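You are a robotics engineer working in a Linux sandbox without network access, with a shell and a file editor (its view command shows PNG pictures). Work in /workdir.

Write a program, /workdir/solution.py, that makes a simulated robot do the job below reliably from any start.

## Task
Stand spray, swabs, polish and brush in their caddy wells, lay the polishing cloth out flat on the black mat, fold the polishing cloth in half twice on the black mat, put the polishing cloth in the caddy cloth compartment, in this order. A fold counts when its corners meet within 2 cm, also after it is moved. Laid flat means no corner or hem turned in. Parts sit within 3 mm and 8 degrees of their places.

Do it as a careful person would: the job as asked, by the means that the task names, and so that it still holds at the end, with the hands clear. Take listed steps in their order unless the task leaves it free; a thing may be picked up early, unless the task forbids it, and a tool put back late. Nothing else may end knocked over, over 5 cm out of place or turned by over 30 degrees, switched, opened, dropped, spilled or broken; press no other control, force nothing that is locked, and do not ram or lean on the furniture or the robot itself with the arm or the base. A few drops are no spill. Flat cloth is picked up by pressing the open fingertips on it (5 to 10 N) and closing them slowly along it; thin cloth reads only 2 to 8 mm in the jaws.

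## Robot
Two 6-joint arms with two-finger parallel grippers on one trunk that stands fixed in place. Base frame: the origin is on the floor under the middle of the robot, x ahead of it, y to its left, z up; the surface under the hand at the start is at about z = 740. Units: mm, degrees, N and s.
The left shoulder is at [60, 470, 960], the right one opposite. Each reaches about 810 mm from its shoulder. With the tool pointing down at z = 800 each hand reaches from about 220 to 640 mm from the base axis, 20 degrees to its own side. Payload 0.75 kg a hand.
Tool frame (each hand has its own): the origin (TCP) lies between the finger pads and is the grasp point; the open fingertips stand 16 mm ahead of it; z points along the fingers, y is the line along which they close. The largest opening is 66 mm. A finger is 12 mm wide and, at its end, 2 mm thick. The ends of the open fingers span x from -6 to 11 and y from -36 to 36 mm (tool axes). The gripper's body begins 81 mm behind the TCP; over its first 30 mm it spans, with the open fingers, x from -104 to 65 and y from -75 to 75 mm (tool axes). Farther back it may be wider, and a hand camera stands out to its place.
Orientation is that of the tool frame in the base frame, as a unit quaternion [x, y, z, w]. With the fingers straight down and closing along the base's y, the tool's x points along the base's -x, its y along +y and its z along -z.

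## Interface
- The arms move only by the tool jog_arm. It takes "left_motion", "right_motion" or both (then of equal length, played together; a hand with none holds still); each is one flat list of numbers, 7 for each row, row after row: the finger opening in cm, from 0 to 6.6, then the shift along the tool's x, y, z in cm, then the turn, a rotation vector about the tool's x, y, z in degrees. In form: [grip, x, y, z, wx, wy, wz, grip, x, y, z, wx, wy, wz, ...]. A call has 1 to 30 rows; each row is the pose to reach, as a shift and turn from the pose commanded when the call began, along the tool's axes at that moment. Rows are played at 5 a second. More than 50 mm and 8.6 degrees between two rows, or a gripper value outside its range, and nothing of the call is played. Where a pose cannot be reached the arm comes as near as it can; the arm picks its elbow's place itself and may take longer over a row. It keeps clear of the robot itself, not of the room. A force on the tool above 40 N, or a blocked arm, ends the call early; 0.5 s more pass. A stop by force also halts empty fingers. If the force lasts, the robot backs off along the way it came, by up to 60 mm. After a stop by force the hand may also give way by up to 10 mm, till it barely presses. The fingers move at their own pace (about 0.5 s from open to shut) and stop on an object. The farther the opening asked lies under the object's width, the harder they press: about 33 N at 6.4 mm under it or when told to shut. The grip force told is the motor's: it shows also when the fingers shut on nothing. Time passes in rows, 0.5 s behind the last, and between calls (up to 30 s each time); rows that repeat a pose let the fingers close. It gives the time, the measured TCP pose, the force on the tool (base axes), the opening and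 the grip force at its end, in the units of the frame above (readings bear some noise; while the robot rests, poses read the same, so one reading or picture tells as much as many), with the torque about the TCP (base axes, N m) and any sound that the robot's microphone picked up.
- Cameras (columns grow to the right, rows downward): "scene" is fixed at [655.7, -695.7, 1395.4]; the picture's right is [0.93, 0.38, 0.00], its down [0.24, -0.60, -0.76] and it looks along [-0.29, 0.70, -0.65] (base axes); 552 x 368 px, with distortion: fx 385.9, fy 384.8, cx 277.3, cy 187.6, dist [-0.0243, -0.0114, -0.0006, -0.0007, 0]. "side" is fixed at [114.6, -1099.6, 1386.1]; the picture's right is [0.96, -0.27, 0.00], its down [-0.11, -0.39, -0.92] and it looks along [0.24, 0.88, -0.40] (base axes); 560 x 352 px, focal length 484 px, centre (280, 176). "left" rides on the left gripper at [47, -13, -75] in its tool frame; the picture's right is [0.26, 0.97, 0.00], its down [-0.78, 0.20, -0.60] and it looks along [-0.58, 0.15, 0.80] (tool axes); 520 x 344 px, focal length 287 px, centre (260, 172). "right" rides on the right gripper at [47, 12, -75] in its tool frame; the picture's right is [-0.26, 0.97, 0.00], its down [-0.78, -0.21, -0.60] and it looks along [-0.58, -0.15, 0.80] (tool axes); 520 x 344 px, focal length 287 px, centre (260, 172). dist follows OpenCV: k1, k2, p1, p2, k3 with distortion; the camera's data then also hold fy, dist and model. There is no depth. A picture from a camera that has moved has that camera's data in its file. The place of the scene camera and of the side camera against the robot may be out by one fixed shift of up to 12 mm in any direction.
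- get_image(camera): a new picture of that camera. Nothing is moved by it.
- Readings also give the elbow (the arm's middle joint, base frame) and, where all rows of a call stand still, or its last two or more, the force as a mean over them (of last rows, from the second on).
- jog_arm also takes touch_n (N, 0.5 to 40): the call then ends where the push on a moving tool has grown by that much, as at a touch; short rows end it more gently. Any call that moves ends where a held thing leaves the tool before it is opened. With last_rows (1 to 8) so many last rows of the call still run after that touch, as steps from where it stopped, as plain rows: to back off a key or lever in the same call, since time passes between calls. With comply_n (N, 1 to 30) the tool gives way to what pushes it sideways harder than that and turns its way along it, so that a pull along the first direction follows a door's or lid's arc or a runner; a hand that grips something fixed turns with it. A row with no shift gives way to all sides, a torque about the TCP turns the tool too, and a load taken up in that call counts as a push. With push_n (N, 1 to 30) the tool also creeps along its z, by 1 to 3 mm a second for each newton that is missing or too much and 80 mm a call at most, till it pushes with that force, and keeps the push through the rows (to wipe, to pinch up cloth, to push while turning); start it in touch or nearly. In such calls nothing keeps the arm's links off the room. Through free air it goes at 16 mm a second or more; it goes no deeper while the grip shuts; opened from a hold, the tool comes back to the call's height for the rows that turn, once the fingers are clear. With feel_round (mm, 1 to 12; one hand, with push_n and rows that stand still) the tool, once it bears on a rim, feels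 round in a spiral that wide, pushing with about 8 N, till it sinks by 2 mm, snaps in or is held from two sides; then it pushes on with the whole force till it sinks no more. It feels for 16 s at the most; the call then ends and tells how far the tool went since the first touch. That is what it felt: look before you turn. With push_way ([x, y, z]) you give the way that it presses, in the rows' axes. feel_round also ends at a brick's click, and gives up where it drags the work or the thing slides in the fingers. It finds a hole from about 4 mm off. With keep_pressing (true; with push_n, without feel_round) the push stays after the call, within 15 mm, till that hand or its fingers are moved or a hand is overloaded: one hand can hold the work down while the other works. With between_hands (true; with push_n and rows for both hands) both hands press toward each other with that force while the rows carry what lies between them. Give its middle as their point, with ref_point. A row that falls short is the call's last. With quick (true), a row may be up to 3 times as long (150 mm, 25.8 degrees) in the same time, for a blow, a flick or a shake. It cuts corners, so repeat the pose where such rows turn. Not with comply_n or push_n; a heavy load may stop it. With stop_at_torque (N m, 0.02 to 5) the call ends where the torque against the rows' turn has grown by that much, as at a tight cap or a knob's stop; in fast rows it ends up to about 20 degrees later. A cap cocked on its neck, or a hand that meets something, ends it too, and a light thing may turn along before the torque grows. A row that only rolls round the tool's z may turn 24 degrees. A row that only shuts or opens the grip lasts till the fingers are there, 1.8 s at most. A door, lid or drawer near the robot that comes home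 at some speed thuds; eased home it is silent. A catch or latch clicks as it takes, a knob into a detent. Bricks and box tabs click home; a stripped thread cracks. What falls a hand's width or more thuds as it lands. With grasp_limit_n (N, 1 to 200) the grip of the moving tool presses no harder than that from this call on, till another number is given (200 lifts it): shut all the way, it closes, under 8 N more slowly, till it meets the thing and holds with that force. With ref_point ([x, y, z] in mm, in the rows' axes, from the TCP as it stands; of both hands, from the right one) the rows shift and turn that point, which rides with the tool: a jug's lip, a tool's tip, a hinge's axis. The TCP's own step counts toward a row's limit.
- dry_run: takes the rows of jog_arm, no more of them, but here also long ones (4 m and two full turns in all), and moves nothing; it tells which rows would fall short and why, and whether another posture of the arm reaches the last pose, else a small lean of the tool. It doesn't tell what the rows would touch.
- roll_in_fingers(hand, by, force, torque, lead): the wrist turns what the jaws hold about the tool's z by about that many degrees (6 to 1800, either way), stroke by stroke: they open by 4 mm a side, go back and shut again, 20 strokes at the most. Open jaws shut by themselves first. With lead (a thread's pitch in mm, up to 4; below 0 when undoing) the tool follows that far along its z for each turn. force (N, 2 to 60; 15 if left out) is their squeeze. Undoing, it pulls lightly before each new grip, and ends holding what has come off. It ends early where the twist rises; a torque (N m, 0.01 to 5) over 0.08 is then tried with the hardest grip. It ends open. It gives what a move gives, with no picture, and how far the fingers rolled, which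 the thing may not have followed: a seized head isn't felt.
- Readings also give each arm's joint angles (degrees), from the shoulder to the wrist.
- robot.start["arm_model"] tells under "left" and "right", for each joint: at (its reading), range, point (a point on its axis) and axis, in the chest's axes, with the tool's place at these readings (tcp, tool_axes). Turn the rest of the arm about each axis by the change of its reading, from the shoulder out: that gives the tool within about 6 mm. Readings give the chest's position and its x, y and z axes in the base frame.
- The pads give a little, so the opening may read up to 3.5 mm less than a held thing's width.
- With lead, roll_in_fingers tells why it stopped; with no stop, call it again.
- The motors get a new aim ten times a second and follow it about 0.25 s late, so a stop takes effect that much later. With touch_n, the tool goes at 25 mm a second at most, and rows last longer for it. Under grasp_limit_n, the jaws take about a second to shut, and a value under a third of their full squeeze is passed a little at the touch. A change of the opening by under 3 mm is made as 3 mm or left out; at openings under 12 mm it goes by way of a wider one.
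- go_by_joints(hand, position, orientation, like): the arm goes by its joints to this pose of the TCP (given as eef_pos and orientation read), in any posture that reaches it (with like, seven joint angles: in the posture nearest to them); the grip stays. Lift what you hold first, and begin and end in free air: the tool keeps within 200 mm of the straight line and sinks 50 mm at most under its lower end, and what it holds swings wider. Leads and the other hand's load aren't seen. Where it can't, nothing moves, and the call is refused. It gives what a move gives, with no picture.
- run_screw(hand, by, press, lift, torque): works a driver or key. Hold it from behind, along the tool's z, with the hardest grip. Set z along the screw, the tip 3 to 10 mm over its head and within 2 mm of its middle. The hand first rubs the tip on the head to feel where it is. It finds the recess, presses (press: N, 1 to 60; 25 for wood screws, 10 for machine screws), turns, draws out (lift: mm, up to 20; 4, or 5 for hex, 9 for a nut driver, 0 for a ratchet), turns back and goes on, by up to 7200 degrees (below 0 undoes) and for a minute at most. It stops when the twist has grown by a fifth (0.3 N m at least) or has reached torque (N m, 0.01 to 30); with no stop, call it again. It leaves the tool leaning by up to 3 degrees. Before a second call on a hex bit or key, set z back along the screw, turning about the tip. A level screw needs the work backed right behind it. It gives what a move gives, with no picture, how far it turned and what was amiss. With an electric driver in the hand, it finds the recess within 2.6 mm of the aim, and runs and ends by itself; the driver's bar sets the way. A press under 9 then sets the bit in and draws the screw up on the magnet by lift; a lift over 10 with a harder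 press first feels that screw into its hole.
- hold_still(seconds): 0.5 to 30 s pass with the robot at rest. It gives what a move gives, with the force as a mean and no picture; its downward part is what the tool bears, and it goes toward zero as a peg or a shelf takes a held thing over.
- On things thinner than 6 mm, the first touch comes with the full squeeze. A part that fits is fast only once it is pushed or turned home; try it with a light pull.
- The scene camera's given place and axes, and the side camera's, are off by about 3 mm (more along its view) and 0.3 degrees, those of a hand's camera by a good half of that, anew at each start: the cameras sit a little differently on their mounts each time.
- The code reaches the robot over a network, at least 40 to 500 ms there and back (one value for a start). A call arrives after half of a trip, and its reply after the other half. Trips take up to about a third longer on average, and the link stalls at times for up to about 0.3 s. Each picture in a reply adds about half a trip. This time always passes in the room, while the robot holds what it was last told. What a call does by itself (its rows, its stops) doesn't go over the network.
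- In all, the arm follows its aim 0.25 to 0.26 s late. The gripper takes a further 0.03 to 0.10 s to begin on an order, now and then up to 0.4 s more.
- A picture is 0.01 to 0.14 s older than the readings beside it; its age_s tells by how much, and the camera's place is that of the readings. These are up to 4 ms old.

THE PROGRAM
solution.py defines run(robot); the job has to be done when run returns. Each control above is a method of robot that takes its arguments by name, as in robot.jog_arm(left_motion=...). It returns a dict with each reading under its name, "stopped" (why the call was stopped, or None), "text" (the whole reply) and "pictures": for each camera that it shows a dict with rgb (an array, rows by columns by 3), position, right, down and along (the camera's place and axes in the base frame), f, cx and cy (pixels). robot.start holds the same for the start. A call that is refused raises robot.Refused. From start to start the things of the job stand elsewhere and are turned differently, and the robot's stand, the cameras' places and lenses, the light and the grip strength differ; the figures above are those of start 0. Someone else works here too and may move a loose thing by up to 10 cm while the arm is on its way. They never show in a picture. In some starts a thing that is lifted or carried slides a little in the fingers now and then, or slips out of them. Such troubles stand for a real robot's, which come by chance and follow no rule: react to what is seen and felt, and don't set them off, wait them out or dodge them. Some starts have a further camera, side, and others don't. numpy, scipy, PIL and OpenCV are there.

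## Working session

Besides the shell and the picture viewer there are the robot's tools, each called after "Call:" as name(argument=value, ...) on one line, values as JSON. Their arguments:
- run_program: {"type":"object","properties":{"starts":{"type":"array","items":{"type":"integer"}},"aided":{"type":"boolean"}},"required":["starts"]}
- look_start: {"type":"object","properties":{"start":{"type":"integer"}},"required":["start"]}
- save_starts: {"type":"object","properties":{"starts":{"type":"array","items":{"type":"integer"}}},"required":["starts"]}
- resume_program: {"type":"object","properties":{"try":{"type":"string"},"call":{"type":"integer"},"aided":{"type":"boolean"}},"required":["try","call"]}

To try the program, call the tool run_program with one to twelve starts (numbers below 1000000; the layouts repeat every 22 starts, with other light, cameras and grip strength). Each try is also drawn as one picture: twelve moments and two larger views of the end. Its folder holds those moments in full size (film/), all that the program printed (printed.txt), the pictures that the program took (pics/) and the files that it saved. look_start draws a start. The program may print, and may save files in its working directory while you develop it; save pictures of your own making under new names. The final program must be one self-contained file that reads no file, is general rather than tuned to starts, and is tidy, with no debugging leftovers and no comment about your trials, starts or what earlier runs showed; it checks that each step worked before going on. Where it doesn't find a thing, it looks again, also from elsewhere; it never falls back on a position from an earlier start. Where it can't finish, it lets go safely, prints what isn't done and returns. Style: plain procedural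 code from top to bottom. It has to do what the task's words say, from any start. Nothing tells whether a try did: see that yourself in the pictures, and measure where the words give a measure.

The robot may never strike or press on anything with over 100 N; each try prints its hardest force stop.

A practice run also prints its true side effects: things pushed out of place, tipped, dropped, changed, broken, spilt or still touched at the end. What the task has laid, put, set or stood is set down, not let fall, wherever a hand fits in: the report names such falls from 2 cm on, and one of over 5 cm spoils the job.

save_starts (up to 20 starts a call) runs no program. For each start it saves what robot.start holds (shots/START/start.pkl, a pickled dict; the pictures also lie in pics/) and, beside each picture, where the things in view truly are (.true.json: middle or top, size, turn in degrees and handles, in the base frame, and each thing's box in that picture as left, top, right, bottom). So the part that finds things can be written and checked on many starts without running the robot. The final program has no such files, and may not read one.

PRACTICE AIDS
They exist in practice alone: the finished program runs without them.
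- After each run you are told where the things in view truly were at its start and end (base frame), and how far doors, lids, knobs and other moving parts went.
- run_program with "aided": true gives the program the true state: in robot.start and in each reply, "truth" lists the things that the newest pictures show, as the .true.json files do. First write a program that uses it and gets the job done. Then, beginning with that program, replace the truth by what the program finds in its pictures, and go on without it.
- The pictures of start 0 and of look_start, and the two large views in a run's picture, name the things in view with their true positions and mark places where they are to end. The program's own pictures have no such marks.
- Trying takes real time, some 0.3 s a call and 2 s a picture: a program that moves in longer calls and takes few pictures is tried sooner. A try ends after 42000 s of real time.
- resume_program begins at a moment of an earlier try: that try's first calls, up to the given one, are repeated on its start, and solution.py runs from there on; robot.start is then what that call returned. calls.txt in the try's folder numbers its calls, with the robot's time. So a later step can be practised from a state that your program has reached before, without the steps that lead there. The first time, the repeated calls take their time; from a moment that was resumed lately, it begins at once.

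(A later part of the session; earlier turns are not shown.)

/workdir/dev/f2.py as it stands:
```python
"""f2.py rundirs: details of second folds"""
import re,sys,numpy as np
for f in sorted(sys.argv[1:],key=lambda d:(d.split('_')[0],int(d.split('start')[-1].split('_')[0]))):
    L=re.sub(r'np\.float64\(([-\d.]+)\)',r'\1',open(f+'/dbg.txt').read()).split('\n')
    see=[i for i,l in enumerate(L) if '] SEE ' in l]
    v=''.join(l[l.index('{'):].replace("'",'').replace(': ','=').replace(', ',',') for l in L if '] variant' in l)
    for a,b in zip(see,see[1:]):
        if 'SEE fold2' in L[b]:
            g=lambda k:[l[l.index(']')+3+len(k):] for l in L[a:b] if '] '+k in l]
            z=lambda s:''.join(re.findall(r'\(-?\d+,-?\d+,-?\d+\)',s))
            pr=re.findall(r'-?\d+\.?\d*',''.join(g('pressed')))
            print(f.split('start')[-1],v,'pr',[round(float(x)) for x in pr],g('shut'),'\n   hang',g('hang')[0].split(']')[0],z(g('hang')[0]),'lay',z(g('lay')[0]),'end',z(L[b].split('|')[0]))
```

```bash
cd /workdir; cat src/d_cloth.py
```

```text
# ---------------------------------------------------------------- spreading the cloth

# distance from the end, height and roll of the hands while they lay down what hangs from them
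SPREAD_PATH = ((360, 285, 0), (265, 230, 0), (75, 45, 0), (0, 28, 0))
FOLD_PATH = ((205, 160, 0), (145, 125, 0.2), (35, 25, 0.4), (0, 18, 0.6))
HEM, INSET, ALONG_HEM = 5.0, 23.0, 8.0
ASKEW = 0.52


def on_mat(x, y):
    """The place x behind the nearest line of the mat on which the hands work, and y left of its middle."""
    return from_frame(frame("mat"), (max(20 - MAT_HALF[0], 242 - frame("mat")[0]) + x, y))


def best_y():
    """How far left of the mat's middle both hands work best, with the fingers clear of the caddy."""
    return np.clip(-40 - frame("mat")[1], -25, 10)


def lies_on_mat(cloth):
    return (np.abs(to_frame(frame("mat"), cloth.edge)) < MAT_HALF + 4).all()


def hem_end(corner, sign):
    """A corner as the end of the hem that leaves it anticlockwise (1) or clockwise (-1).

    Gives the point, and the headings along that hem and across it.
    """
    return corner.point, corner.bisector - sign * np.pi / 4, corner.bisector + sign * np.pi / 4


def pinch_place(point, along, across):
    """Where to pinch beside the end of a hem, and the yaws that close across the hem."""
    return point + ALONG_HEM * direction(along) + INSET * direction(across), [along, along + np.pi]


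def pull(cloth, corner, end):
    """Draws a corner over the mat to the place end; tells whether a hand could reach it."""
    for hand, sign in product(("right", "left"), (1, -1)):
        goal = end - unit(end - SHOULDER[hand][:2]) * max(norm(end - SHOULDER[hand][:2]) - 565, 0)
        turn = np.clip(0.7 * wrap(frame("mat")[2] - 0.9 - corner.bisector), -0.8, 0.8)
        grips = best_grips({hand: grip_options(hand, *pinch_place(*hem_end(corner, sign)), turn, goal)})
        if grips:
            if pinch(cloth, grips, 35.0, 45, thickest=9):
                ends = {hand: (goal, grips[hand][1] + turn, 0.0)}
                carry([(between(grips, ends, share), 25, 0) for share in (0.3, 0.6, 1)], None, 100)
                smooth_out(ends, hem_end(corner, sign)[2] + turn)
            return True
    return False


def spread(cloth, hold):
    """Lifts the cloth at two places and lays it out on the mat; tells whether the hands could reach them.

    A hem that faces the robot stays on its side. Otherwise the hands go away from the robot, so that the
    corners that hang lowest come to lie where they are best reached.
    """
    yaw = frame("mat")[2] + (0 if hold.facing else 0.15)
    middle = on_mat(25, best_y()) if hold.facing else on_mat(max(275, 545 - on_mat(0, 0)[0]), best_y() + 20)
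    for hands in (HANDS,) if hold.facing else (HANDS[::-1], HANDS):
        places, options, turns, corners = dict(zip(hands, hold.places)), {}, {}, {}
        if abs(wrap(heading(places["left"][0] - places["right"][0]) - np.pi / 2)) > 1.75:
            continue
        for hand in HANDS:
            point, along, across = places[hand]
            corners[hand] = middle + SIGN[hand] * hold.length / 2 * direction(yaw + np.pi / 2)
            turns[hand] = wrap(yaw - SIGN[hand] * np.pi / 2 - along)
            options[hand] = grip_options(hand, *pinch_place(point, along, across), turns[hand], corners[hand])
            options[hand] += [(cost + 0.4, grip) for cost, grip in
                              grip_options(hand, *pinch_place(point, across, along), turns[hand], corners[hand])
                              if not hold.facing]
        grips = best_grips(options)
        if grips:
            S.held = [grip[0] for grip in grips.values()]
            if pinch(cloth, grips, 35.0, 45, thickest=9):
                ends = {hand: (from_frame(np.r_[corners[hand], turns[hand]], xy - places[hand][0]), start + turns[hand], 0)
                        for hand, (xy, start, _) in grips.items()}
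                level = best_grips({hand: grip_options(hand, xy, [end]) for hand, (xy, end, _) in ends.items()})
                drag_lay(grips, level or ends, yaw if hold.facing else yaw + np.pi, SPREAD_PATH)
                if level:
                    smooth_out(level, yaw if hold.facing else yaw + np.pi)
                else:
                    let_go(ends, yaw, roll=0.0)
                S.held = list(corners.values())
            return True
    return False


def find_holds(cloth, corners):
    """Pairs of places at which two hands might lift the cloth, each with its promise of laying it flat.

    Best are both ends of a hem, then a corner and a place along its hem, then any two tips far apart.
    """
    holds, count = [], len(cloth.edge)
    for a, b in permutations(corners, 2):
        arc, chord, places = (b.index - a.index) % count, norm(a.point - b.point), [hem_end(a, 1), hem_end(b, -1)]
        hem = np.exp(-((arc - SIDE + 8) / 40) ** 2) * ramp(chord, 200, 245) * ramp(chord, SIDE + 20, SIDE + 8)
        holds += [(weight * hem * a.quality * b.quality, places, SIDE - 3, facing)
                  for facing, weight in ((True, 1.6), (False, 0.6))]
        if arc < count / 2 and chord > 180:
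            holds.append((0.02 * (chord / SIDE) ** 2 * (0.5 + a.quality + b.quality), places, min(chord - 15, 345), False))
    for corner, sign, arc in product(corners, (1, -1), range(280, 160, -22)):
        run = cloth.edge[(corner.index + sign * np.arange(arc)) % count]
        along = heading(run[-30] - run[-1])
        place = (run[-1], along, along - sign * np.pi / 2)
        innermost = pinch_place(*place)[0] + 16 * direction(place[2])
        if cv2.pointPolygonTest(cloth.edge.astype(np.float32), tuple(innermost), True) > 4:
            score = 0.25 * corner.quality * (arc / 280) ** 2 * ramp(norm(run[-1] - run[0]) / arc, 0.88, 0.97)
            holds.append((score, [hem_end(corner, sign), place][::sign], arc, False))
    return [SimpleNamespace(score=score, places=places, length=length, facing=facing)
            for score, places, length, facing in sorted(holds, key=lambda hold: -hold[0]) if score > 0.001]


def open_up(cloth, history, dice):
    """Takes one step with a cloth that does not lie flat; returns its name.

    The places that were held last count for less, as they did not lead to a flat cloth.
    """
    corners = find_corners(cloth)
    for corner in corners:
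        fresh = min([ramp(norm(corner.point - xy), 40, 100) for xy in S.held], default=1)
        corner.quality = (corner.quality + 0.05) * (0.3 + 0.7 * fresh) * dice.uniform(0.8, 1)
    corners.sort(key=lambda corner: -corner.quality)
    S.held = []
    dbg("corners", [(c.point, round(c.quality, 2), true_corner(c.point)) for c in corners if c.quality > 0.1 or true_corner(c.point)])
    for corner in [] if history else corners:
        end = on_mat(55, min(to_frame(frame("mat"), corner.point)[1] + 140, 120))
        if corner.quality > 0.1 and unit(cloth.middle - corner.point)[0] > 0.65 and pull(cloth, corner, end):
            return "pull"
    for rank, hold in enumerate(find_holds(cloth, corners)):
        labels = [true_corner(place[0]) for place in hold.places]
        if spread(cloth, hold):
            dbg("hold", rank, hold.score, int(hold.length), labels)
            return "spread" if hold.facing else "turn"
    if any(pull(cloth, corner, on_mat(100, 0) + 0.3 * (corner.point - cloth.middle)) for corner in corners):
        return "pull"
    raise Unfinished("the cloth lies out of reach")


def draw_flat(cloth, box):
    """Draws the cloth away by its far corners, which unrolls the near hem; tells whether there was room for it."""
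    _, right, left, _ = box.corners
    along = unit(left - right)
    away = np.array([along[1], -along[0]])
    depth, side = to_frame(np.r_[(left + right) / 2, heading(away)], cloth.edge).T
    near = (depth < -SIDE / 2) & (cloth.inward @ away > 0.6)
    distance = np.clip(2 * (SIDE + depth[near].max()) + 20, 40, 110) if near.any() else 110
    x, y = to_frame(frame("mat"), (left + right) / 2)
    x = min(x + distance, MAT_HALF[0] - 70)
    distance = x - to_frame(frame("mat"), (left + right) / 2)[0]
    y += np.clip(best_y() - y, -distance / 3, distance / 3)
    yaw = heading(away) + np.clip(wrap(frame("mat")[2] - heading(away)), -distance / 600, distance / 600)
    goal, now = np.r_[from_frame(frame("mat"), (x, y)), yaw], np.r_[(left + right) / 2, heading(away)]
    grips, shifts = {}, {}
    for hand, back in product(HANDS, range(110, 10, -8)):
        place = np.array([-back, SIGN[hand] * (norm(left - right) / 2 - 14)])
        start, end = from_frame(now, place), from_frame(goal, place + [0, SIGN[hand] * (SIDE - norm(left - right)) / 2])
        options = grip_options(hand, end, [heading(end - SHOULDER[hand][:2])])
        if options and options[0][1][2] < 0.65 and reachable(hand, *tip_pose((start, *options[0][1][1:]))):
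            grips[hand], shifts[hand] = (start, *options[0][1][1:]), end - start
    dbg("draw_flat", distance, {hand: (to_frame(now, grips[hand][0]), shifts[hand]) for hand in grips})
    if distance < 25 or len(grips) < 2:
        return False
    goals = hover(cloth, grips, 0.0, 60)
    if goals:
        touch_down(goals, 4.0)
        move({hand: [(aim(hand)[0] + at(shifts[hand], 0), aim(hand)[1])] for hand in HANDS}, 30)
        rise({hand: (p + at(shifts[hand], 0), axes) for hand, (p, axes) in goals.items()}, 28, 20)
        S.held = [xy + distance * away for xy in S.held]
    return True


def iron(cloth, box, stretch):
    """Presses on the ends of the shorter diagonal and draws them apart.

    With stretch this takes out the creases between them; without, it only pulls the cloth square.
    """
    diagonals = norm(box.tips[:2] - box.tips[2:])
    right = diagonals.argmin()
    out = unit(box.tips[right + 2] - box.tips[right])
    places = {"left": box.tips[right + 2] - 9 * out, "right": box.tips[right] + 9 * out}
    grips = best_grips({hand: [(cost, (xy, *grip[1:])) for cost, grip in
                               grip_options(hand, xy + 20 * SIGN[hand] * out, [heading(xy - SHOULDER[hand][:2])])]
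                        for hand, xy in places.items()})
    goals = grips and hover(cloth, grips, 0.0, 60)
    if goals:
        touch_down(goals, 8.0 if stretch else 4.0)
        ways = {hand: SIGN[hand] * at(out, 0) for hand in HANDS}
        distance = 22 if stretch else np.ptp(diagonals) / 4 + V["more"]
        if stretch:
            move({hand: [(aim(hand)[0] + distance * ways[hand], aim(hand)[1])] for hand in HANDS}, 12)
        else:
            slide({hand: (pose(hand)[0] + distance * ways[hand], None) for hand in HANDS}, ways)
        S.reading = S.robot.hold_still(seconds=2)
        dbg("ironed", right, mism())
        rise({hand: (p + distance * ways[hand], axes) for hand, (p, axes) in goals.items()}, 28, 20)
    return bool(grips)


def is_flat(cloth, box, slack):
    """No corner or hem is turned in, and no side falls short by more than slack."""
    return (cloth.share > 0.94 and box.hollow < 10 and box.dents.max() < 12 and box.sides.min() > SIDE - slack
            and lies_on_mat(cloth))


def flatten(cloth, box, history):
    """Takes one step with a cloth that lies nearly flat; returns its name, or None if none is of use."""
    recent = history[max([k for k, step in enumerate(history) if step not in ("draw", "iron")], default=0):]
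    far_side_whole = box.sides[1] > SIDE - 28 and box.dents[1:3].max() < 12
    near_side_whole = box.sides[::2].min() > SIDE - 18 and max(box.hollow, *box.dents[::3]) < 9 and lies_on_mat(cloth)
    if cloth.share > 0.8 and far_side_whole and not near_side_whole and recent.count("draw") < 2:
        if draw_flat(cloth, box):
            return "draw"
    diagonals, ironed = norm(box.tips[:2] - box.tips[2:]), recent.count("iron")
    slack = box.sides.min() < SIDE - 14 or (not ironed and diagonals.min() < SIDE * np.sqrt(2) - 12)
    needed = slack or np.ptp(diagonals) > 10
    if cloth.share > 0.92 and box.dents.max() < 14 and needed and ironed < 3 and iron(cloth, box, slack and ironed < 2):
        return "iron"
    return None


# ---------------------------------------------------------------- folding and stowing the cloth

def line_grips(line, insets, end, across_end):
    """Grips at the ends of a fold's line (left end first), and the same grips with the line's middle at end."""
    across = heading(line[0] - line[1])
    turn = wrap(across_end - across)
    places = {hand: xy - SIGN[hand] * inset * direction(across) for hand, xy, inset in zip(HANDS, line, insets)}
    span = norm(places["left"] - places["right"])
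    ends = {hand: end + SIGN[hand] * span / 2 * direction(across_end) for hand in HANDS}
    grips = best_grips({hand: grip_options(hand, places[hand], [across, across + np.pi], turn, ends[hand])
                        for hand in HANDS}, 24.0)
    return grips, grips and {hand: (ends[hand], yaw + turn, lean * (hand == "left"))
                             for hand, (_, yaw, lean) in grips.items()}


def fold_first(cloth, box):
    """The spine is laid askew, so that both hands reach the ends of the next fold's line."""
    near_right, far_right, far_left, near_left = box.corners
    way = frame("mat")[2] - ASKEW
    creased = np.sign(np.mean([(xy - cloth.middle) @ direction(box.yaw) for xy in S.held] or [0]))
    line = [(near + far) / 2 + creased * 0.35 * np.clip(296 - side, 0, 12) * unit(far - near)
            for near, far, side in ((near_left, far_left, box.sides[2]), (near_right, far_right, box.sides[0]))]
    dbg("line", creased, box.sides)
    end = on_mat(np.clip(410 - on_mat(0, 0)[0], 135, 150), np.clip(-50 - frame("mat")[1], -24, -12)) - SIDE / 4 * direction(way)
    grips, ends = line_grips(line, (HEM, HEM), end, way + np.pi / 2)
    if grips and pinch(cloth, grips, 34.0, 170):
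        drag_lay(grips, ends, way, FOLD_PATH)
        let_go(ends, way, roll=0.6)
        S.held = [grip[0] for grip in ends.values()]
    return bool(grips)


def fold_second(cloth, box, attempt):
    """The left hand takes the spine and the right hand both layers of the open edge; returns the step's name."""
    near_right, far_right, far_left, near_left = box.corners
    lead = V["lead"] + (0, -3, 3)[attempt % 3]
    spine = (near_left + near_right) / 2
    hem = (far_left + far_right) / 2 + lead * unit(far_right - far_left)
    way = frame("mat")[2] + np.pi + ASKEW
    end = on_mat(185, np.clip(-30 - frame("mat")[1], -60, 60))
    grips, ends = line_grips([spine, hem], (HEM, V["inset"]), end, way - np.pi / 2)
    if not grips:
        return None
    if not pinch(cloth, grips, V["two"], 170, 5.0, 6.0, doubled=["right"]):
        return "miss"
    dbg("half", [grip_width(hand) for hand in HANDS], snap("left") and "", mism())
    drag_lay(grips, ends, way, ((190, 150, V["early"]), (145, 115, V["early"]), (90, 68, min(V["early"], 0.9)), (35, 25, 0.5), (0, 18, 0.5)))
    let_go(ends, way, roll=V["roll2"])
    S.held = [grip[0] for grip in ends.values()]
    return "fold2"


def trail(points, towards):
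    """The headings that a cloth takes up while it is drawn along these points."""
    headings = [towards]
    for step in np.diff(points, axis=0):
        headings.append(headings[-1] + norm(step) / 140 * np.sin(heading(step) - headings[-1]))
    return np.array(headings)


def stow(cloth, box):
    """Takes the folded cloth by its closed corner and draws it over the wall into the compartment."""
    closed, _, loose, _ = box.corners
    towards, final = heading(closed - loose), frame("caddy")[2] + np.pi / 4
    inner, force, height = 30.0, 4.0, 42.0
    opening, inward = inner + 10, -direction(towards)
    xy = closed + (inner - opening / 2) * inward
    start = closed + inner * inward
    end = from_frame(frame("caddy"), COMPARTMENT + [78, 84] - 0.5 * inner)
    routes = []
    for x, y in product(range(-110, -20, 10), range(-140, -20, 20)):
        via = from_frame(frame("caddy"), (x, y))
        points = np.r_[np.linspace(start, via, 9), np.linspace(via, end, 9)[1:]]
        headings = trail(points, towards)
        routes.append((300 * abs(headings[-1] - final) + norm(via - start) + norm(end - via), points, headings))
    _, points, headings = min(routes, key=lambda route: route[0])
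    dbg("route", to_frame(frame("caddy"), points[[0, 8, 16]]).ravel(), np.degrees(headings[[0, 8, 16]] - final))
    grips = best_grips({"left": grip_options("left", xy, [towards - np.pi / 2], final - towards, end)})
    if grips and pinch(cloth, grips, opening, 100, force, 9, at(inward, 0)):
        _, yaw, lean = grips["left"]
        ends = {"left": (end, yaw + final - towards, 0.0)}
        carry([({"left": (point, yaw + now - towards, lean * max(1 - k / 6, 0))}, height, 0.4 * ramp(k, 8, 13))
               for k, (point, now) in enumerate(zip(points, headings))], final, 60)
        dbg("lay", grip_width("left"), mism())
        let_go(ends, final, 16, 0.4)
    return bool(grips)


def fold_and_stow_cloth():
    """Looks at the cloth, takes the step that its shape calls for, and looks again."""
    folds, history, dice, S.held = 0, [], np.random.default_rng(0), []
    for _ in range(V["steps"]):
        park(*HANDS)
        loosen("caddy", 3, 0.02)
        cloth = see_cloth()
        if not cloth:
            raise Unfinished("the cloth was not found")
        box = fit_box(cloth, frame("mat")[2] + (0 if not folds or cloth.share > 0.8 else -ASKEW if cloth.share > 0.4 else np.pi + ASKEW))
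        report(history, cloth, box); checkpoint(str(len(history)), history=history, folds=folds)
        if history[-1:] == ["stow"] and not lies_on_mat(cloth):
            return
        if V.get("stop") and V["stop"](history, cloth, box):
            return
        if step := flatten(cloth, box, history):
            folds = 0
        elif is_flat(cloth, box, 19) and fold_first(cloth, box):
            folds, step = 1, "fold1"
        elif folds and 0.44 < cloth.share < 0.56 and box.depth < 158 and 280 < box.width < 318 and (step := fold_second(cloth, box, history.count("miss"))):
            folds = 2
        elif folds == 2 and cloth.share < 0.29 and box.dents.max() < 20 and stow(cloth, box):
            step = "stow"
        else:
            folds, step = 0, open_up(cloth, history, dice)
        history.append(step)
    raise Unfinished("the cloth is not folded and stowed")
```

```bash
cd /workdir; python3 dev/sum.py runs/033_* | sed -E 's/\([-0-9,]+\)//g' | cut -c1-170; python3 dev/f2.py runs/033_*
```

```text
== 033_start23 {two=60.0,lead=0,early=0.7,more=1.5} real 1547 
 91 - s0.34 192x285 S136,249,219,119 d69,12,30,4 h46 o0.35 D176,160,99,219,257,133 top40 | shut [2.2];
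 130 pull s0.69 293x294 S277,108,264,290 d8,47,6,28 h12 o0.67 D277,211,133,294,309,314 top47 | shut [3.3,2.6];
 179 spread s0.96 298x300 S270,289,288,296 d9,8,4,7 h5 o0.96 D285,268,290,297,409,397 top14 |
 218 draw s1.00 304x301 S290,290,292,295 d7,5,3,4 h3 o0.99 D290,288,290,295,417,406 top7 |
 259 iron s0.97 308x300 S290,295,292,291 d3,0,1,2 h5 o0.97 D292,287,295,291,402,421 top7 | shut [2.2,1.9];
 303 fold1 s0.50 152x304 S140,299,147,294 d1,9,4,2 h6 o0.51 D4,4,296,297,294,299 top12  | shut [4.4,4.4];
 349 fold2 s0.26 158x154 S142,137,153,145 d7,6,10,3 h4 o0.26 D23,2,12,11,12,12 top30  | shut [4.8];
 385 stow s0.26 161x163 S139,145,155,135 d13,1,16,10 h9 o0.27 D21,4,24,15,21,16 top35  |
== 033_start25 {two=60.0,lead=0,early=1.15,more=1.5} real 2149 
 92 - s0.38 196x274 S153,270,190,136 d25,11,20,4 h43 o0.38 D160,177,85,249,263,140 top45 | shut [2.2];
 130 pull s0.50 248x269 S110,200,234,284 d39,3,11,18 h31 o0.50 D188,180,81,289,257,212 top40 | shut [1.6,2.2];
 179 spread s0.97 297x302 S277,288,284,294 d14,5,4,6 h3 o0.97 D284,275,288,295,411,396 top14 |
 208 draw s0.99 304x301 S286,285,290,297 d9,5,3,6 h4 o0.99 D290,286,285,296,416,403 top11 |
 237 draw s0.99 304x301 S287,283,291,295 d9,5,3,5 h4 o0.98 D290,285,283,296,415,402 top11 |
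 268 iron s0.98 299x308 S288,295,293,293 d5,2,1,1 h4 o0.97 D293,287,296,293,405,423 top10 |
 302 iron s1.01 303x301 S297,295,294,295 d4,1,3,2 h3 o1.00 D294,296,297,299,418,421 top6 | shut [1.6,1.9];
 347 fold1 s0.51 151x304 S145,298,147,301 d1,2,4,2 h1 o0.51 D3,4,296,297,295,298 top11  | thick [5.6,9.0]; shut [5.6,9.0];
 380 miss s0.50 155x299 S148,294,142,290 d1,3,8,2 h4 o0.51 D7,3,290,294,289,295 top13 | LOSTl; shut [3.1,4.0];
 429 fold2 s0.28 156x165 S151,148,151,146 d4,3,18,3 h2 o0.28 D12,6,33,20,32,21 top27  | shut [3.4];
 466 stow s0.27 156x169 S145,166,132,146 d4,1,27,3 h8 o0.27 D15,5,36,20,36,20 top28  |
== 033_start26 {two=36.0,lead=0,early=0.7,more=1.5} real 1912 
 90 - s0.32 176x269 S134,265,178,130 d12,11,11,2 h36 o0.34 D151,171,98,236,260,105 top53 | shut [2.7];
 128 pull s0.51 254x273 S109,209,241,288 d15,3,25,27 h29 o0.50 D213,159,104,292,262,220 top49 | shut [2.6,2.6];
 177 spread s0.95 294x299 S266,287,286,293 d10,7,3,9 h8 o0.95 D283,265,288,295,406,394 top13 |
 205 draw s0.98 303x301 S289,283,289,293 d11,2,3,6 h7 o0.97 D288,287,283,295,415,401 top11 |
 236 iron s0.99 306x301 S288,296,294,293 d5,3,2,0 h7 o0.98 D294,288,296,294,409,421 top7 |
 270 iron s1.01 302x302 S295,298,296,297 d3,3,1,2 h7 o1.00 D295,294,297,298,421,417 top6 | shut [1.6,1.8];
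 315 fold1 s0.51 150x304 S144,297,144,302 d2,4,4,1 h2 o0.51 D5,12,296,298,300,294 top13  | shut [4.9,2.2];
 346 miss s0.50 153x301 S147,285,146,292 d1,12,5,2 h3 o0.50 D5,16,286,296,297,285 top15 | shut [3.3,2.4];
 378 miss s0.50 153x302 S133,297,148,291 d1,15,3,2 h4 o0.50 D4,23,280,296,299,278 top16 | LOSTl; thick [2.8,7.5]; shut [2.8,7.5];
 413 miss s0.50 155x300 S132,295,149,293 d4,11,4,2 h3 o0.51 D3,19,279,292,296,276 top16 | shut [2.9,3.3];
 460 fold2 s0.27 157x170 S147,143,138,148 d9,5,22,3 h6 o0.27 D30,13,36,19,49,9 top33  |
== 033_start28 {two=60.0,lead=-2.5,early=1.15,more=1.5} real 1961 
 90 - s0.35 193x267 S137,228,207,129 d84,13,17,0 h49 o0.35 D157,170,81,236,252,139 top46 | shut [2.2];
 129 pull s0.54 252x288 S261,72,234,288 d33,6,5,38 h28 o0.53 D213,173,77,291,241,242 top39 | shut [2.0,2.2];
 179 spread s0.96 294x301 S278,289,282,294 d11,6,2,4 h5 o0.97 D280,275,289,296,411,396 top11 |
 218 draw s0.98 302x300 S287,285,292,293 d11,3,2,3 h5 o0.97 D290,285,285,294,414,402 top9 |
 256 draw s0.99 300x301 S287,292,289,291 d10,3,2,4 h5 o0.98 D290,284,292,294,416,405 top7 |
 297 iron s0.96 306x300 S291,297,293,288 d4,0,2,2 h6 o0.96 D291,287,295,291,401,422 top6 | shut [2.2,1.8];
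 340 fold1 s0.49 152x303 S140,298,144,291 d1,4,9,2 h7 o0.50 D6,5,296,297,294,299 top12  | thick [8.6,4.8]; shut [8.6,4.8];
 373 miss s0.50 155x297 S145,290,145,290 d3,2,8,3 h4 o0.50 D5,6,288,291,287,293 top12 | thick [3.2,8.4]; shut [3.2,8.4];
 406 miss s0.50 157x299 S144,293,146,287 d3,3,9,3 h6 o0.50 D6,5,290,294,289,295 top14 | shut [5.6,4.0];
 454 fold2 s0.27 155x165 S145,146,151,146 d4,5,14,2 h2 o0.27 D7,6,26,18,25,19 top21  | shut [2.4];
 492 stow s0.27 153x166 S137,164,148,138 d4,8,6,5 h2 o0.27 D7,8,23,15,22,17 top21  |
== 033_start29 {two=60.0,lead=-2.5,early=0.7,more=1.5} real 1627 
 136 - s0.32 185x268 S144,264,194,136 d15,7,4,7 h41 o0.34 D168,172,97,245,264,128 top56 | shut [2.5];
 174 pull s0.60 256x292 S151,203,251,290 d6,1,17,25 h24 o0.59 D220,202,104,293,287,256 top40 | shut [2.2,2.2];
 223 spread s0.95 293x298 S271,287,279,296 d10,7,4,7 h4 o0.94 D278,268,286,298,407,392 top13 |
 261 draw s0.98 303x301 S289,281,292,295 d11,2,3,5 h5 o0.97 D290,287,281,296,413,403 top13 |
 301 iron s0.98 299x308 S292,296,294,292 d3,1,1,1 h4 o0.97 D293,289,296,292,405,423 top6 | shut [2.2,1.8];
 344 fold1 s0.50 152x305 S146,300,143,298 d1,5,5,2 h5 o0.51 D4,7,296,296,293,300 top12  | shut [3.2,3.6];
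 390 fold2 s0.27 157x156 S150,144,150,147 d5,10,2,3 h1 o0.27 D20,7,15,7,15,13 top18  | shut [3.2];
 427 stow s0.26 160x157 S145,138,151,143 d8,3,20,7 h6 o0.26 D24,6,20,4,21,8 top24  |
== 033_start30 {two=36.0,lead=-2.5,early=1.15,more=1.5} real 1959 
 83 - s0.33 185x274 S124,232,202,140 d68,12,30,32 h41 o0.33 D146,174,79,235,252,125 top48 | shut [2.2];
 121 pull s0.55 248x291 S126,209,235,290 d15,1,8,27 h17 o0.54 D201,204,77,292,267,236 top38 | LOSTl; shut [2.2,2.2];
 172 spread s0.93 284x303 S267,286,274,297 d4,7,4,6 h5 o0.92 D274,268,287,297,408,389 top16 |
 210 draw s0.99 301x300 S286,289,290,296 d5,5,3,4 h4 o0.97 D289,287,289,297,417,405 top10 |
 251 iron s0.96 305x298 S288,293,292,291 d2,2,1,2 h4 o0.96 D292,287,293,291,403,420 top8 | shut [1.6,1.1];
 294 fold1 s0.50 151x304 S140,295,143,296 d1,9,7,1 h3 o0.51 D9,8,295,298,294,300 top16  | shut [2.2,2.7];
 326 miss s0.49 152x298 S143,288,143,292 d2,5,7,2 h3 o0.50 D10,8,287,292,288,292 top16 | thick [2.7,8.4]; shut [2.7,8.4];
 359 miss s0.49 150x296 S145,284,143,294 d2,3,6,2 h2 o0.50 D10,9,282,289,285,287 top16 | shut [1.9,3.0];
 391 miss s0.48 150x292 S144,280,144,290 d3,4,6,2 h2 o0.49 D10,9,280,285,282,283 top17 | shut [1.9,1.9];
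 422 miss s0.47 156x289 S145,280,144,270 d1,6,15,0 h12 o0.48 D7,11,281,286,284,282 top18 | thick [0.0,6.5]; shut [0.0,6.5];
 454 miss s0.47 163x290 S144,283,143,264 d1,11,15,1 h16 o0.47 D8,11,284,288,288,284 top26 |
== 033_start32 {two=60.0,lead=0,early=0.7,more=3} real 597 <run_path>.Unfinished: the spray would not go into its well
== 033_start33 {two=60.0,lead=0,early=1.15,more=3} real 1723 
 36 - s0.36 197x289 S132,258,218,126 d17,21,28,27 h42 o0.37 D174,180,97,243,277,141 top44 | shut [2.6];
 74 pull s0.64 278x292 S156,216,252,293 d16,0,40,17 h25 o0.64 D236,200,106,294,285,270 top38 | shut [3.2,2.6];
 124 spread s0.96 295x300 S273,286,281,297 d10,7,4,6 h3 o0.96 D281,270,286,296,409,392 top13 |
 163 draw s0.99 302x301 S290,284,292,294 d9,3,3,5 h4 o0.97 D290,289,283,295,417,401 top10 |
 204 iron s0.98 298x309 S293,296,294,292 d3,1,1,3 h4 o0.97 D294,290,295,291,405,422 top6 | shut [2.4,2.0];
 248 fold1 s0.50 153x304 S142,300,142,295 d2,7,7,2 h5 o0.51 D5,5,297,297,293,300 top11  | LOSTl; shut [3.1,4.2];
 295 fold2 s0.27 156x156 S147,143,149,148 d5,13,4,3 h2 o0.27 D19,4,13,13,13,16 top22  | shut [3.9];
 332 stow s0.27 159x168 S139,155,150,134 d12,3,18,7 h4 o0.27 D17,5,28,13,29,13 top30  |
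== 033_start35 {two=36.0,lead=0,early=0.7,more=3} real 2265 <run_path>.Unfinished: the cloth is not folded and stowed
 85 - s0.35 187x270 S143,267,189,133 d24,10,18,3 h51 o0.36 D156,177,89,247,265,131 top45 | shut [2.7];
 123 pull s0.65 288x291 S302,77,253,290 d11,76,8,31 h23 o0.64 D269,216,96,292,291,293 top44 | shut [1.8,2.2];
 174 spread s0.97 296x301 S276,291,276,294 d12,9,3,10 h5 o0.96 D274,275,292,296,412,393 top18 |
 203 draw s0.98 302x301 S288,281,292,296 d9,4,2,5 h4 o0.98 D290,288,284,296,413,405 top12 |
 242 draw s0.98 303x300 S284,286,289,296 d11,5,3,3 h4 o0.98 D290,285,289,297,414,406 top11 |
 283 iron s0.95 292x308 S284,293,290,288 d2,4,0,0 h5 o0.95 D290,285,295,289,398,421 top8 | shut [2.9,2.2];
 327 fold1 s0.51 159x306 S151,295,144,291 d3,12,7,1 h9 o0.52 D7,28,298,297,305,290 top13  | shut [3.2,2.5];
 377 turn s0.92 291x301 S251,288,285,289 d2,2,8,11 h4 o0.92 D288,252,289,290,402,389 top25 |
 406 draw s0.97 299x301 S292,280,294,294 d4,6,2,7 h14 o0.97 D294,292,281,292,409,410 top13 | shut [2.3,2.0];
 457 turn s0.88 268x300 S254,295,264,292 d5,3,2,4 h7 o0.88 D236,233,292,284,372,372 top13 |
 486 draw s0.91 275x300 S264,298,269,292 d4,1,2,4 h2 o0.91 D242,245,292,288,381,376 top9 | shut [2.5,2.9];
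== 033_start37 {two=60.0,lead=-2.5,early=1.15,more=3} real 1461 
 89 - s0.32 191x276 S136,272,196,119 d14,14,12,68 h40 o0.33 D169,164,103,235,266,136 top52 | shut [4.1];
 127 pull s0.43 219x270 S92,219,189,287 d20,12,5,25 h26 o0.42 D152,155,105,290,249,211 top49 | shut [2.2,2.6];
 177 spread s0.95 291x304 S274,290,275,295 d9,6,3,10 h3 o0.95 D274,272,290,295,411,389 top14 |
 216 draw s0.99 302x301 S287,286,288,296 d9,4,2,7 h3 o0.97 D289,288,286,295,415,403 top9 |
 257 iron s0.99 307x300 S292,296,293,294 d4,2,3,1 h3 o0.98 D295,289,297,294,409,421 top7 | shut [2.2,1.9];
 300 fold1 s0.50 150x303 S142,298,146,299 d1,4,4,2 h4 o0.51 D3,9,296,297,296,298 top13  | shut [3.7,4.1];
 347 fold2 s0.27 156x156 S148,145,150,147 d6,6,7,1 h1 o0.27 D13,5,20,8,21,8 top28  | shut [5.2];
 385 stow s0.25 157x154 S147,147,135,144 d7,1,10,9 h13 o0.25 D15,6,19,4,20,7 top28  |
== 033_start39 {two=60.0,lead=-2.5,early=0.7,more=3} real 1654 
 89 - s0.37 204x283 S145,278,203,144 d14,12,22,5 h53 o0.38 D166,171,98,258,269,147 top44 | shut [2.1];
 127 pull s0.59 258x289 S148,202,243,290 d25,8,10,18 h23 o0.59 D205,200,98,292,271,257 top36 | shut [1.8,1.8];
 178 spread s0.97 298x299 S277,289,284,296 d12,7,4,4 h3 o0.96 D282,274,288,297,410,396 top12 |
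 217 draw s0.99 303x301 S290,278,294,297 d11,4,3,3 h5 o0.96 D292,288,278,296,414,402 top10 |
 257 iron s0.99 304x304 S290,295,295,294 d5,2,2,0 h4 o0.98 D293,289,295,293,407,420 top7 | shut [2.1,1.8]; OOR;
 300 fold1 s0.51 154x303 S143,296,147,295 d1,6,7,2 h5 o0.51 D3,6,294,298,295,297 top10  | shut [3.3,3.6];
 347 fold2 s0.27 161x157 S149,145,148,146 d4,11,8,4 h3 o0.27 D23,4,11,16,8,17 top15  | shut [3.6];
 385 stow s0.25 163x148 S143,131,153,138 d9,0,15,9 h11 o0.25 D22,5,13,13,9,14 top25  |
== 033_start40 {two=36.0,lead=-2.5,early=1.15,more=3} real 2222 <run_path>.Unfinished: the cloth is not folded and stowed
 88 - s0.35 184x275 S135,273,184,136 d20,14,26,2 h42 o0.36 D152,175,92,241,266,125 top46 | shut [2.7];
 126 pull s0.52 243x287 S95,227,235,284 d18,5,18,24 h21 o0.51 D206,176,96,285,263,236 top46 | shut [3.8,3.0];
 176 spread s0.95 289x301 S271,288,282,291 d8,5,5,2 h6 o0.93 D281,270,289,291,406,393 top16 |
 215 draw s0.99 303x300 S291,283,291,293 d7,4,3,4 h9 o0.97 D290,290,285,293,413,405 top11 |
 256 iron s0.97 299x307 S291,295,291,291 d2,1,2,1 h4 o0.97 D292,290,296,291,404,422 top6 | shut [3.0,2.7];
 300 fold1 s0.51 154x306 S143,300,148,299 d1,4,4,3 h3 o0.51 D5,5,296,295,291,300 top9  | shut [2.7,3.0];
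 332 miss s0.51 157x300 S147,287,146,297 d4,2,4,6 h5 o0.50 D8,4,279,281,275,286 top18 | thick [2.7,8.4]; shut [2.7,8.4];
 365 miss s0.51 154x300 S148,291,150,292 d3,3,4,4 h2 o0.51 D7,3,286,290,285,292 top13 | shut [4.6,2.3];
 397 miss s0.51 154x297 S147,289,147,293 d4,2,4,3 h2 o0.50 D5,3,282,284,281,286 top15 | shut [3.4,2.7];
 429 miss s0.51 155x299 S145,284,148,294 d7,5,4,4 h4 o0.50 D7,7,277,288,283,283 top19 | thick [2.7,6.1]; shut [2.7,6.1];
 462 miss s0.50 155x297 S146,285,149,293 d5,2,5,3 h3 o0.50 D8,5,280,288,282,286 top14 | LOSTr; shut [3.0,4.2]; OOR;
23 {two=60.0,lead=0,early=0.7,more=1.5} pr [2, -2, -4, 3, 1, -5] ['[4.4, 4.4]'] 
   hang [4.1, 4.4 (-10,12,32)(13,-3,45)(10,-5,41)(-13,-4,21) lay (-11,5,3)(0,2,7)(0,-2,5)(11,-5,1) end (-10,6,3)(0,0,7)(0,-1,5)(10,-5,1)
25 {two=60.0,lead=0,early=1.15,more=1.5} pr [1, 0, -3, 2, 2, -4] ['[3.1, 4.0]'] 
   hang [3.1, 4.0 (-13,10,44)(16,-2,43)(13,-5,38)(-15,-3,42) lay (-15,8,2)(11,-4,5)(10,-5,1)(-6,1,3) end (-17,9,2)(12,-6,7)(11,-6,1)(-7,3,3)
26 {two=36.0,lead=0,early=0.7,more=1.5} pr [2, -4, -5, 1, 2, -4] ['[2.9, 3.3]'] 
   hang [2.8, 3.2 (-11,12,37)(19,4,45)(7,-10,19)(-15,-6,20) lay (-21,8,2)(-1,4,4)(14,-8,3)(8,-4,1) end (-25,15,2)(6,-4,7)(16,-12,2)(3,2,1)
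28 {two=60.0,lead=-2.5,early=1.15,more=1.5} pr [0, -1, -5, -1, 0, -4] ['[5.6, 4.0]'] 
   hang [3.0, 4.0 (-9,9,32)(13,0,46)(7,-5,42)(-11,-3,28) lay (-9,9,1)(5,-5,11)(4,-6,4)(1,2,2) end (-11,10,1)(8,-7,9)(7,-8,3)(-5,6,2)
29 {two=60.0,lead=-2.5,early=0.7,more=1.5} pr [2, -5, -4, 0, 0, -2] ['[3.2, 3.6]'] 
   hang [3.2, 3.6 (-9,6,29)(13,7,38)(10,-3,32)(-13,-9,18) lay (-12,2,3)(2,6,8)(4,0,3)(6,-8,3) end (-12,3,3)(3,4,8)(3,0,2)(5,-8,3)
33 {two=60.0,lead=0,early=1.15,more=3} pr [0, -1, -3, 0, 1, -4] ['[3.1, 4.2]'] 
   hang [3.1, 4.2 (-9,5,31)(15,5,43)(7,3,37)(-13,-13,21) lay (-11,1,1)(2,6,6)(3,4,1)(6,-11,1) end (-10,2,1)(2,5,5)(3,3,1)(5,-10,1)
37 {two=60.0,lead=-2.5,early=1.15,more=3} pr [2, -2, -3, 0, 1, -2] ['[3.7, 4.1]'] 
   hang [3.3, 4.1 (-8,6,30)(12,4,40)(8,-3,34)(-12,-7,27) lay (-10,4,2)(5,1,8)(5,-3,4)(0,-2,4) end (-12,6,2)(6,-1,8)(7,-4,3)(-1,-1,3)
39 {two=60.0,lead=-2.5,early=0.7,more=3} pr [1, -4, -4, 2, 2, -4] ['[3.3, 3.6]'] 
   hang [3.0, 3.6 (-10,3,33)(14,5,46)(8,1,40)(-13,-10,20) lay (-10,2,2)(0,4,7)(-1,3,3)(11,-9,4) end (-10,2,2)(0,5,7)(-1,3,3)(11,-9,4)
```

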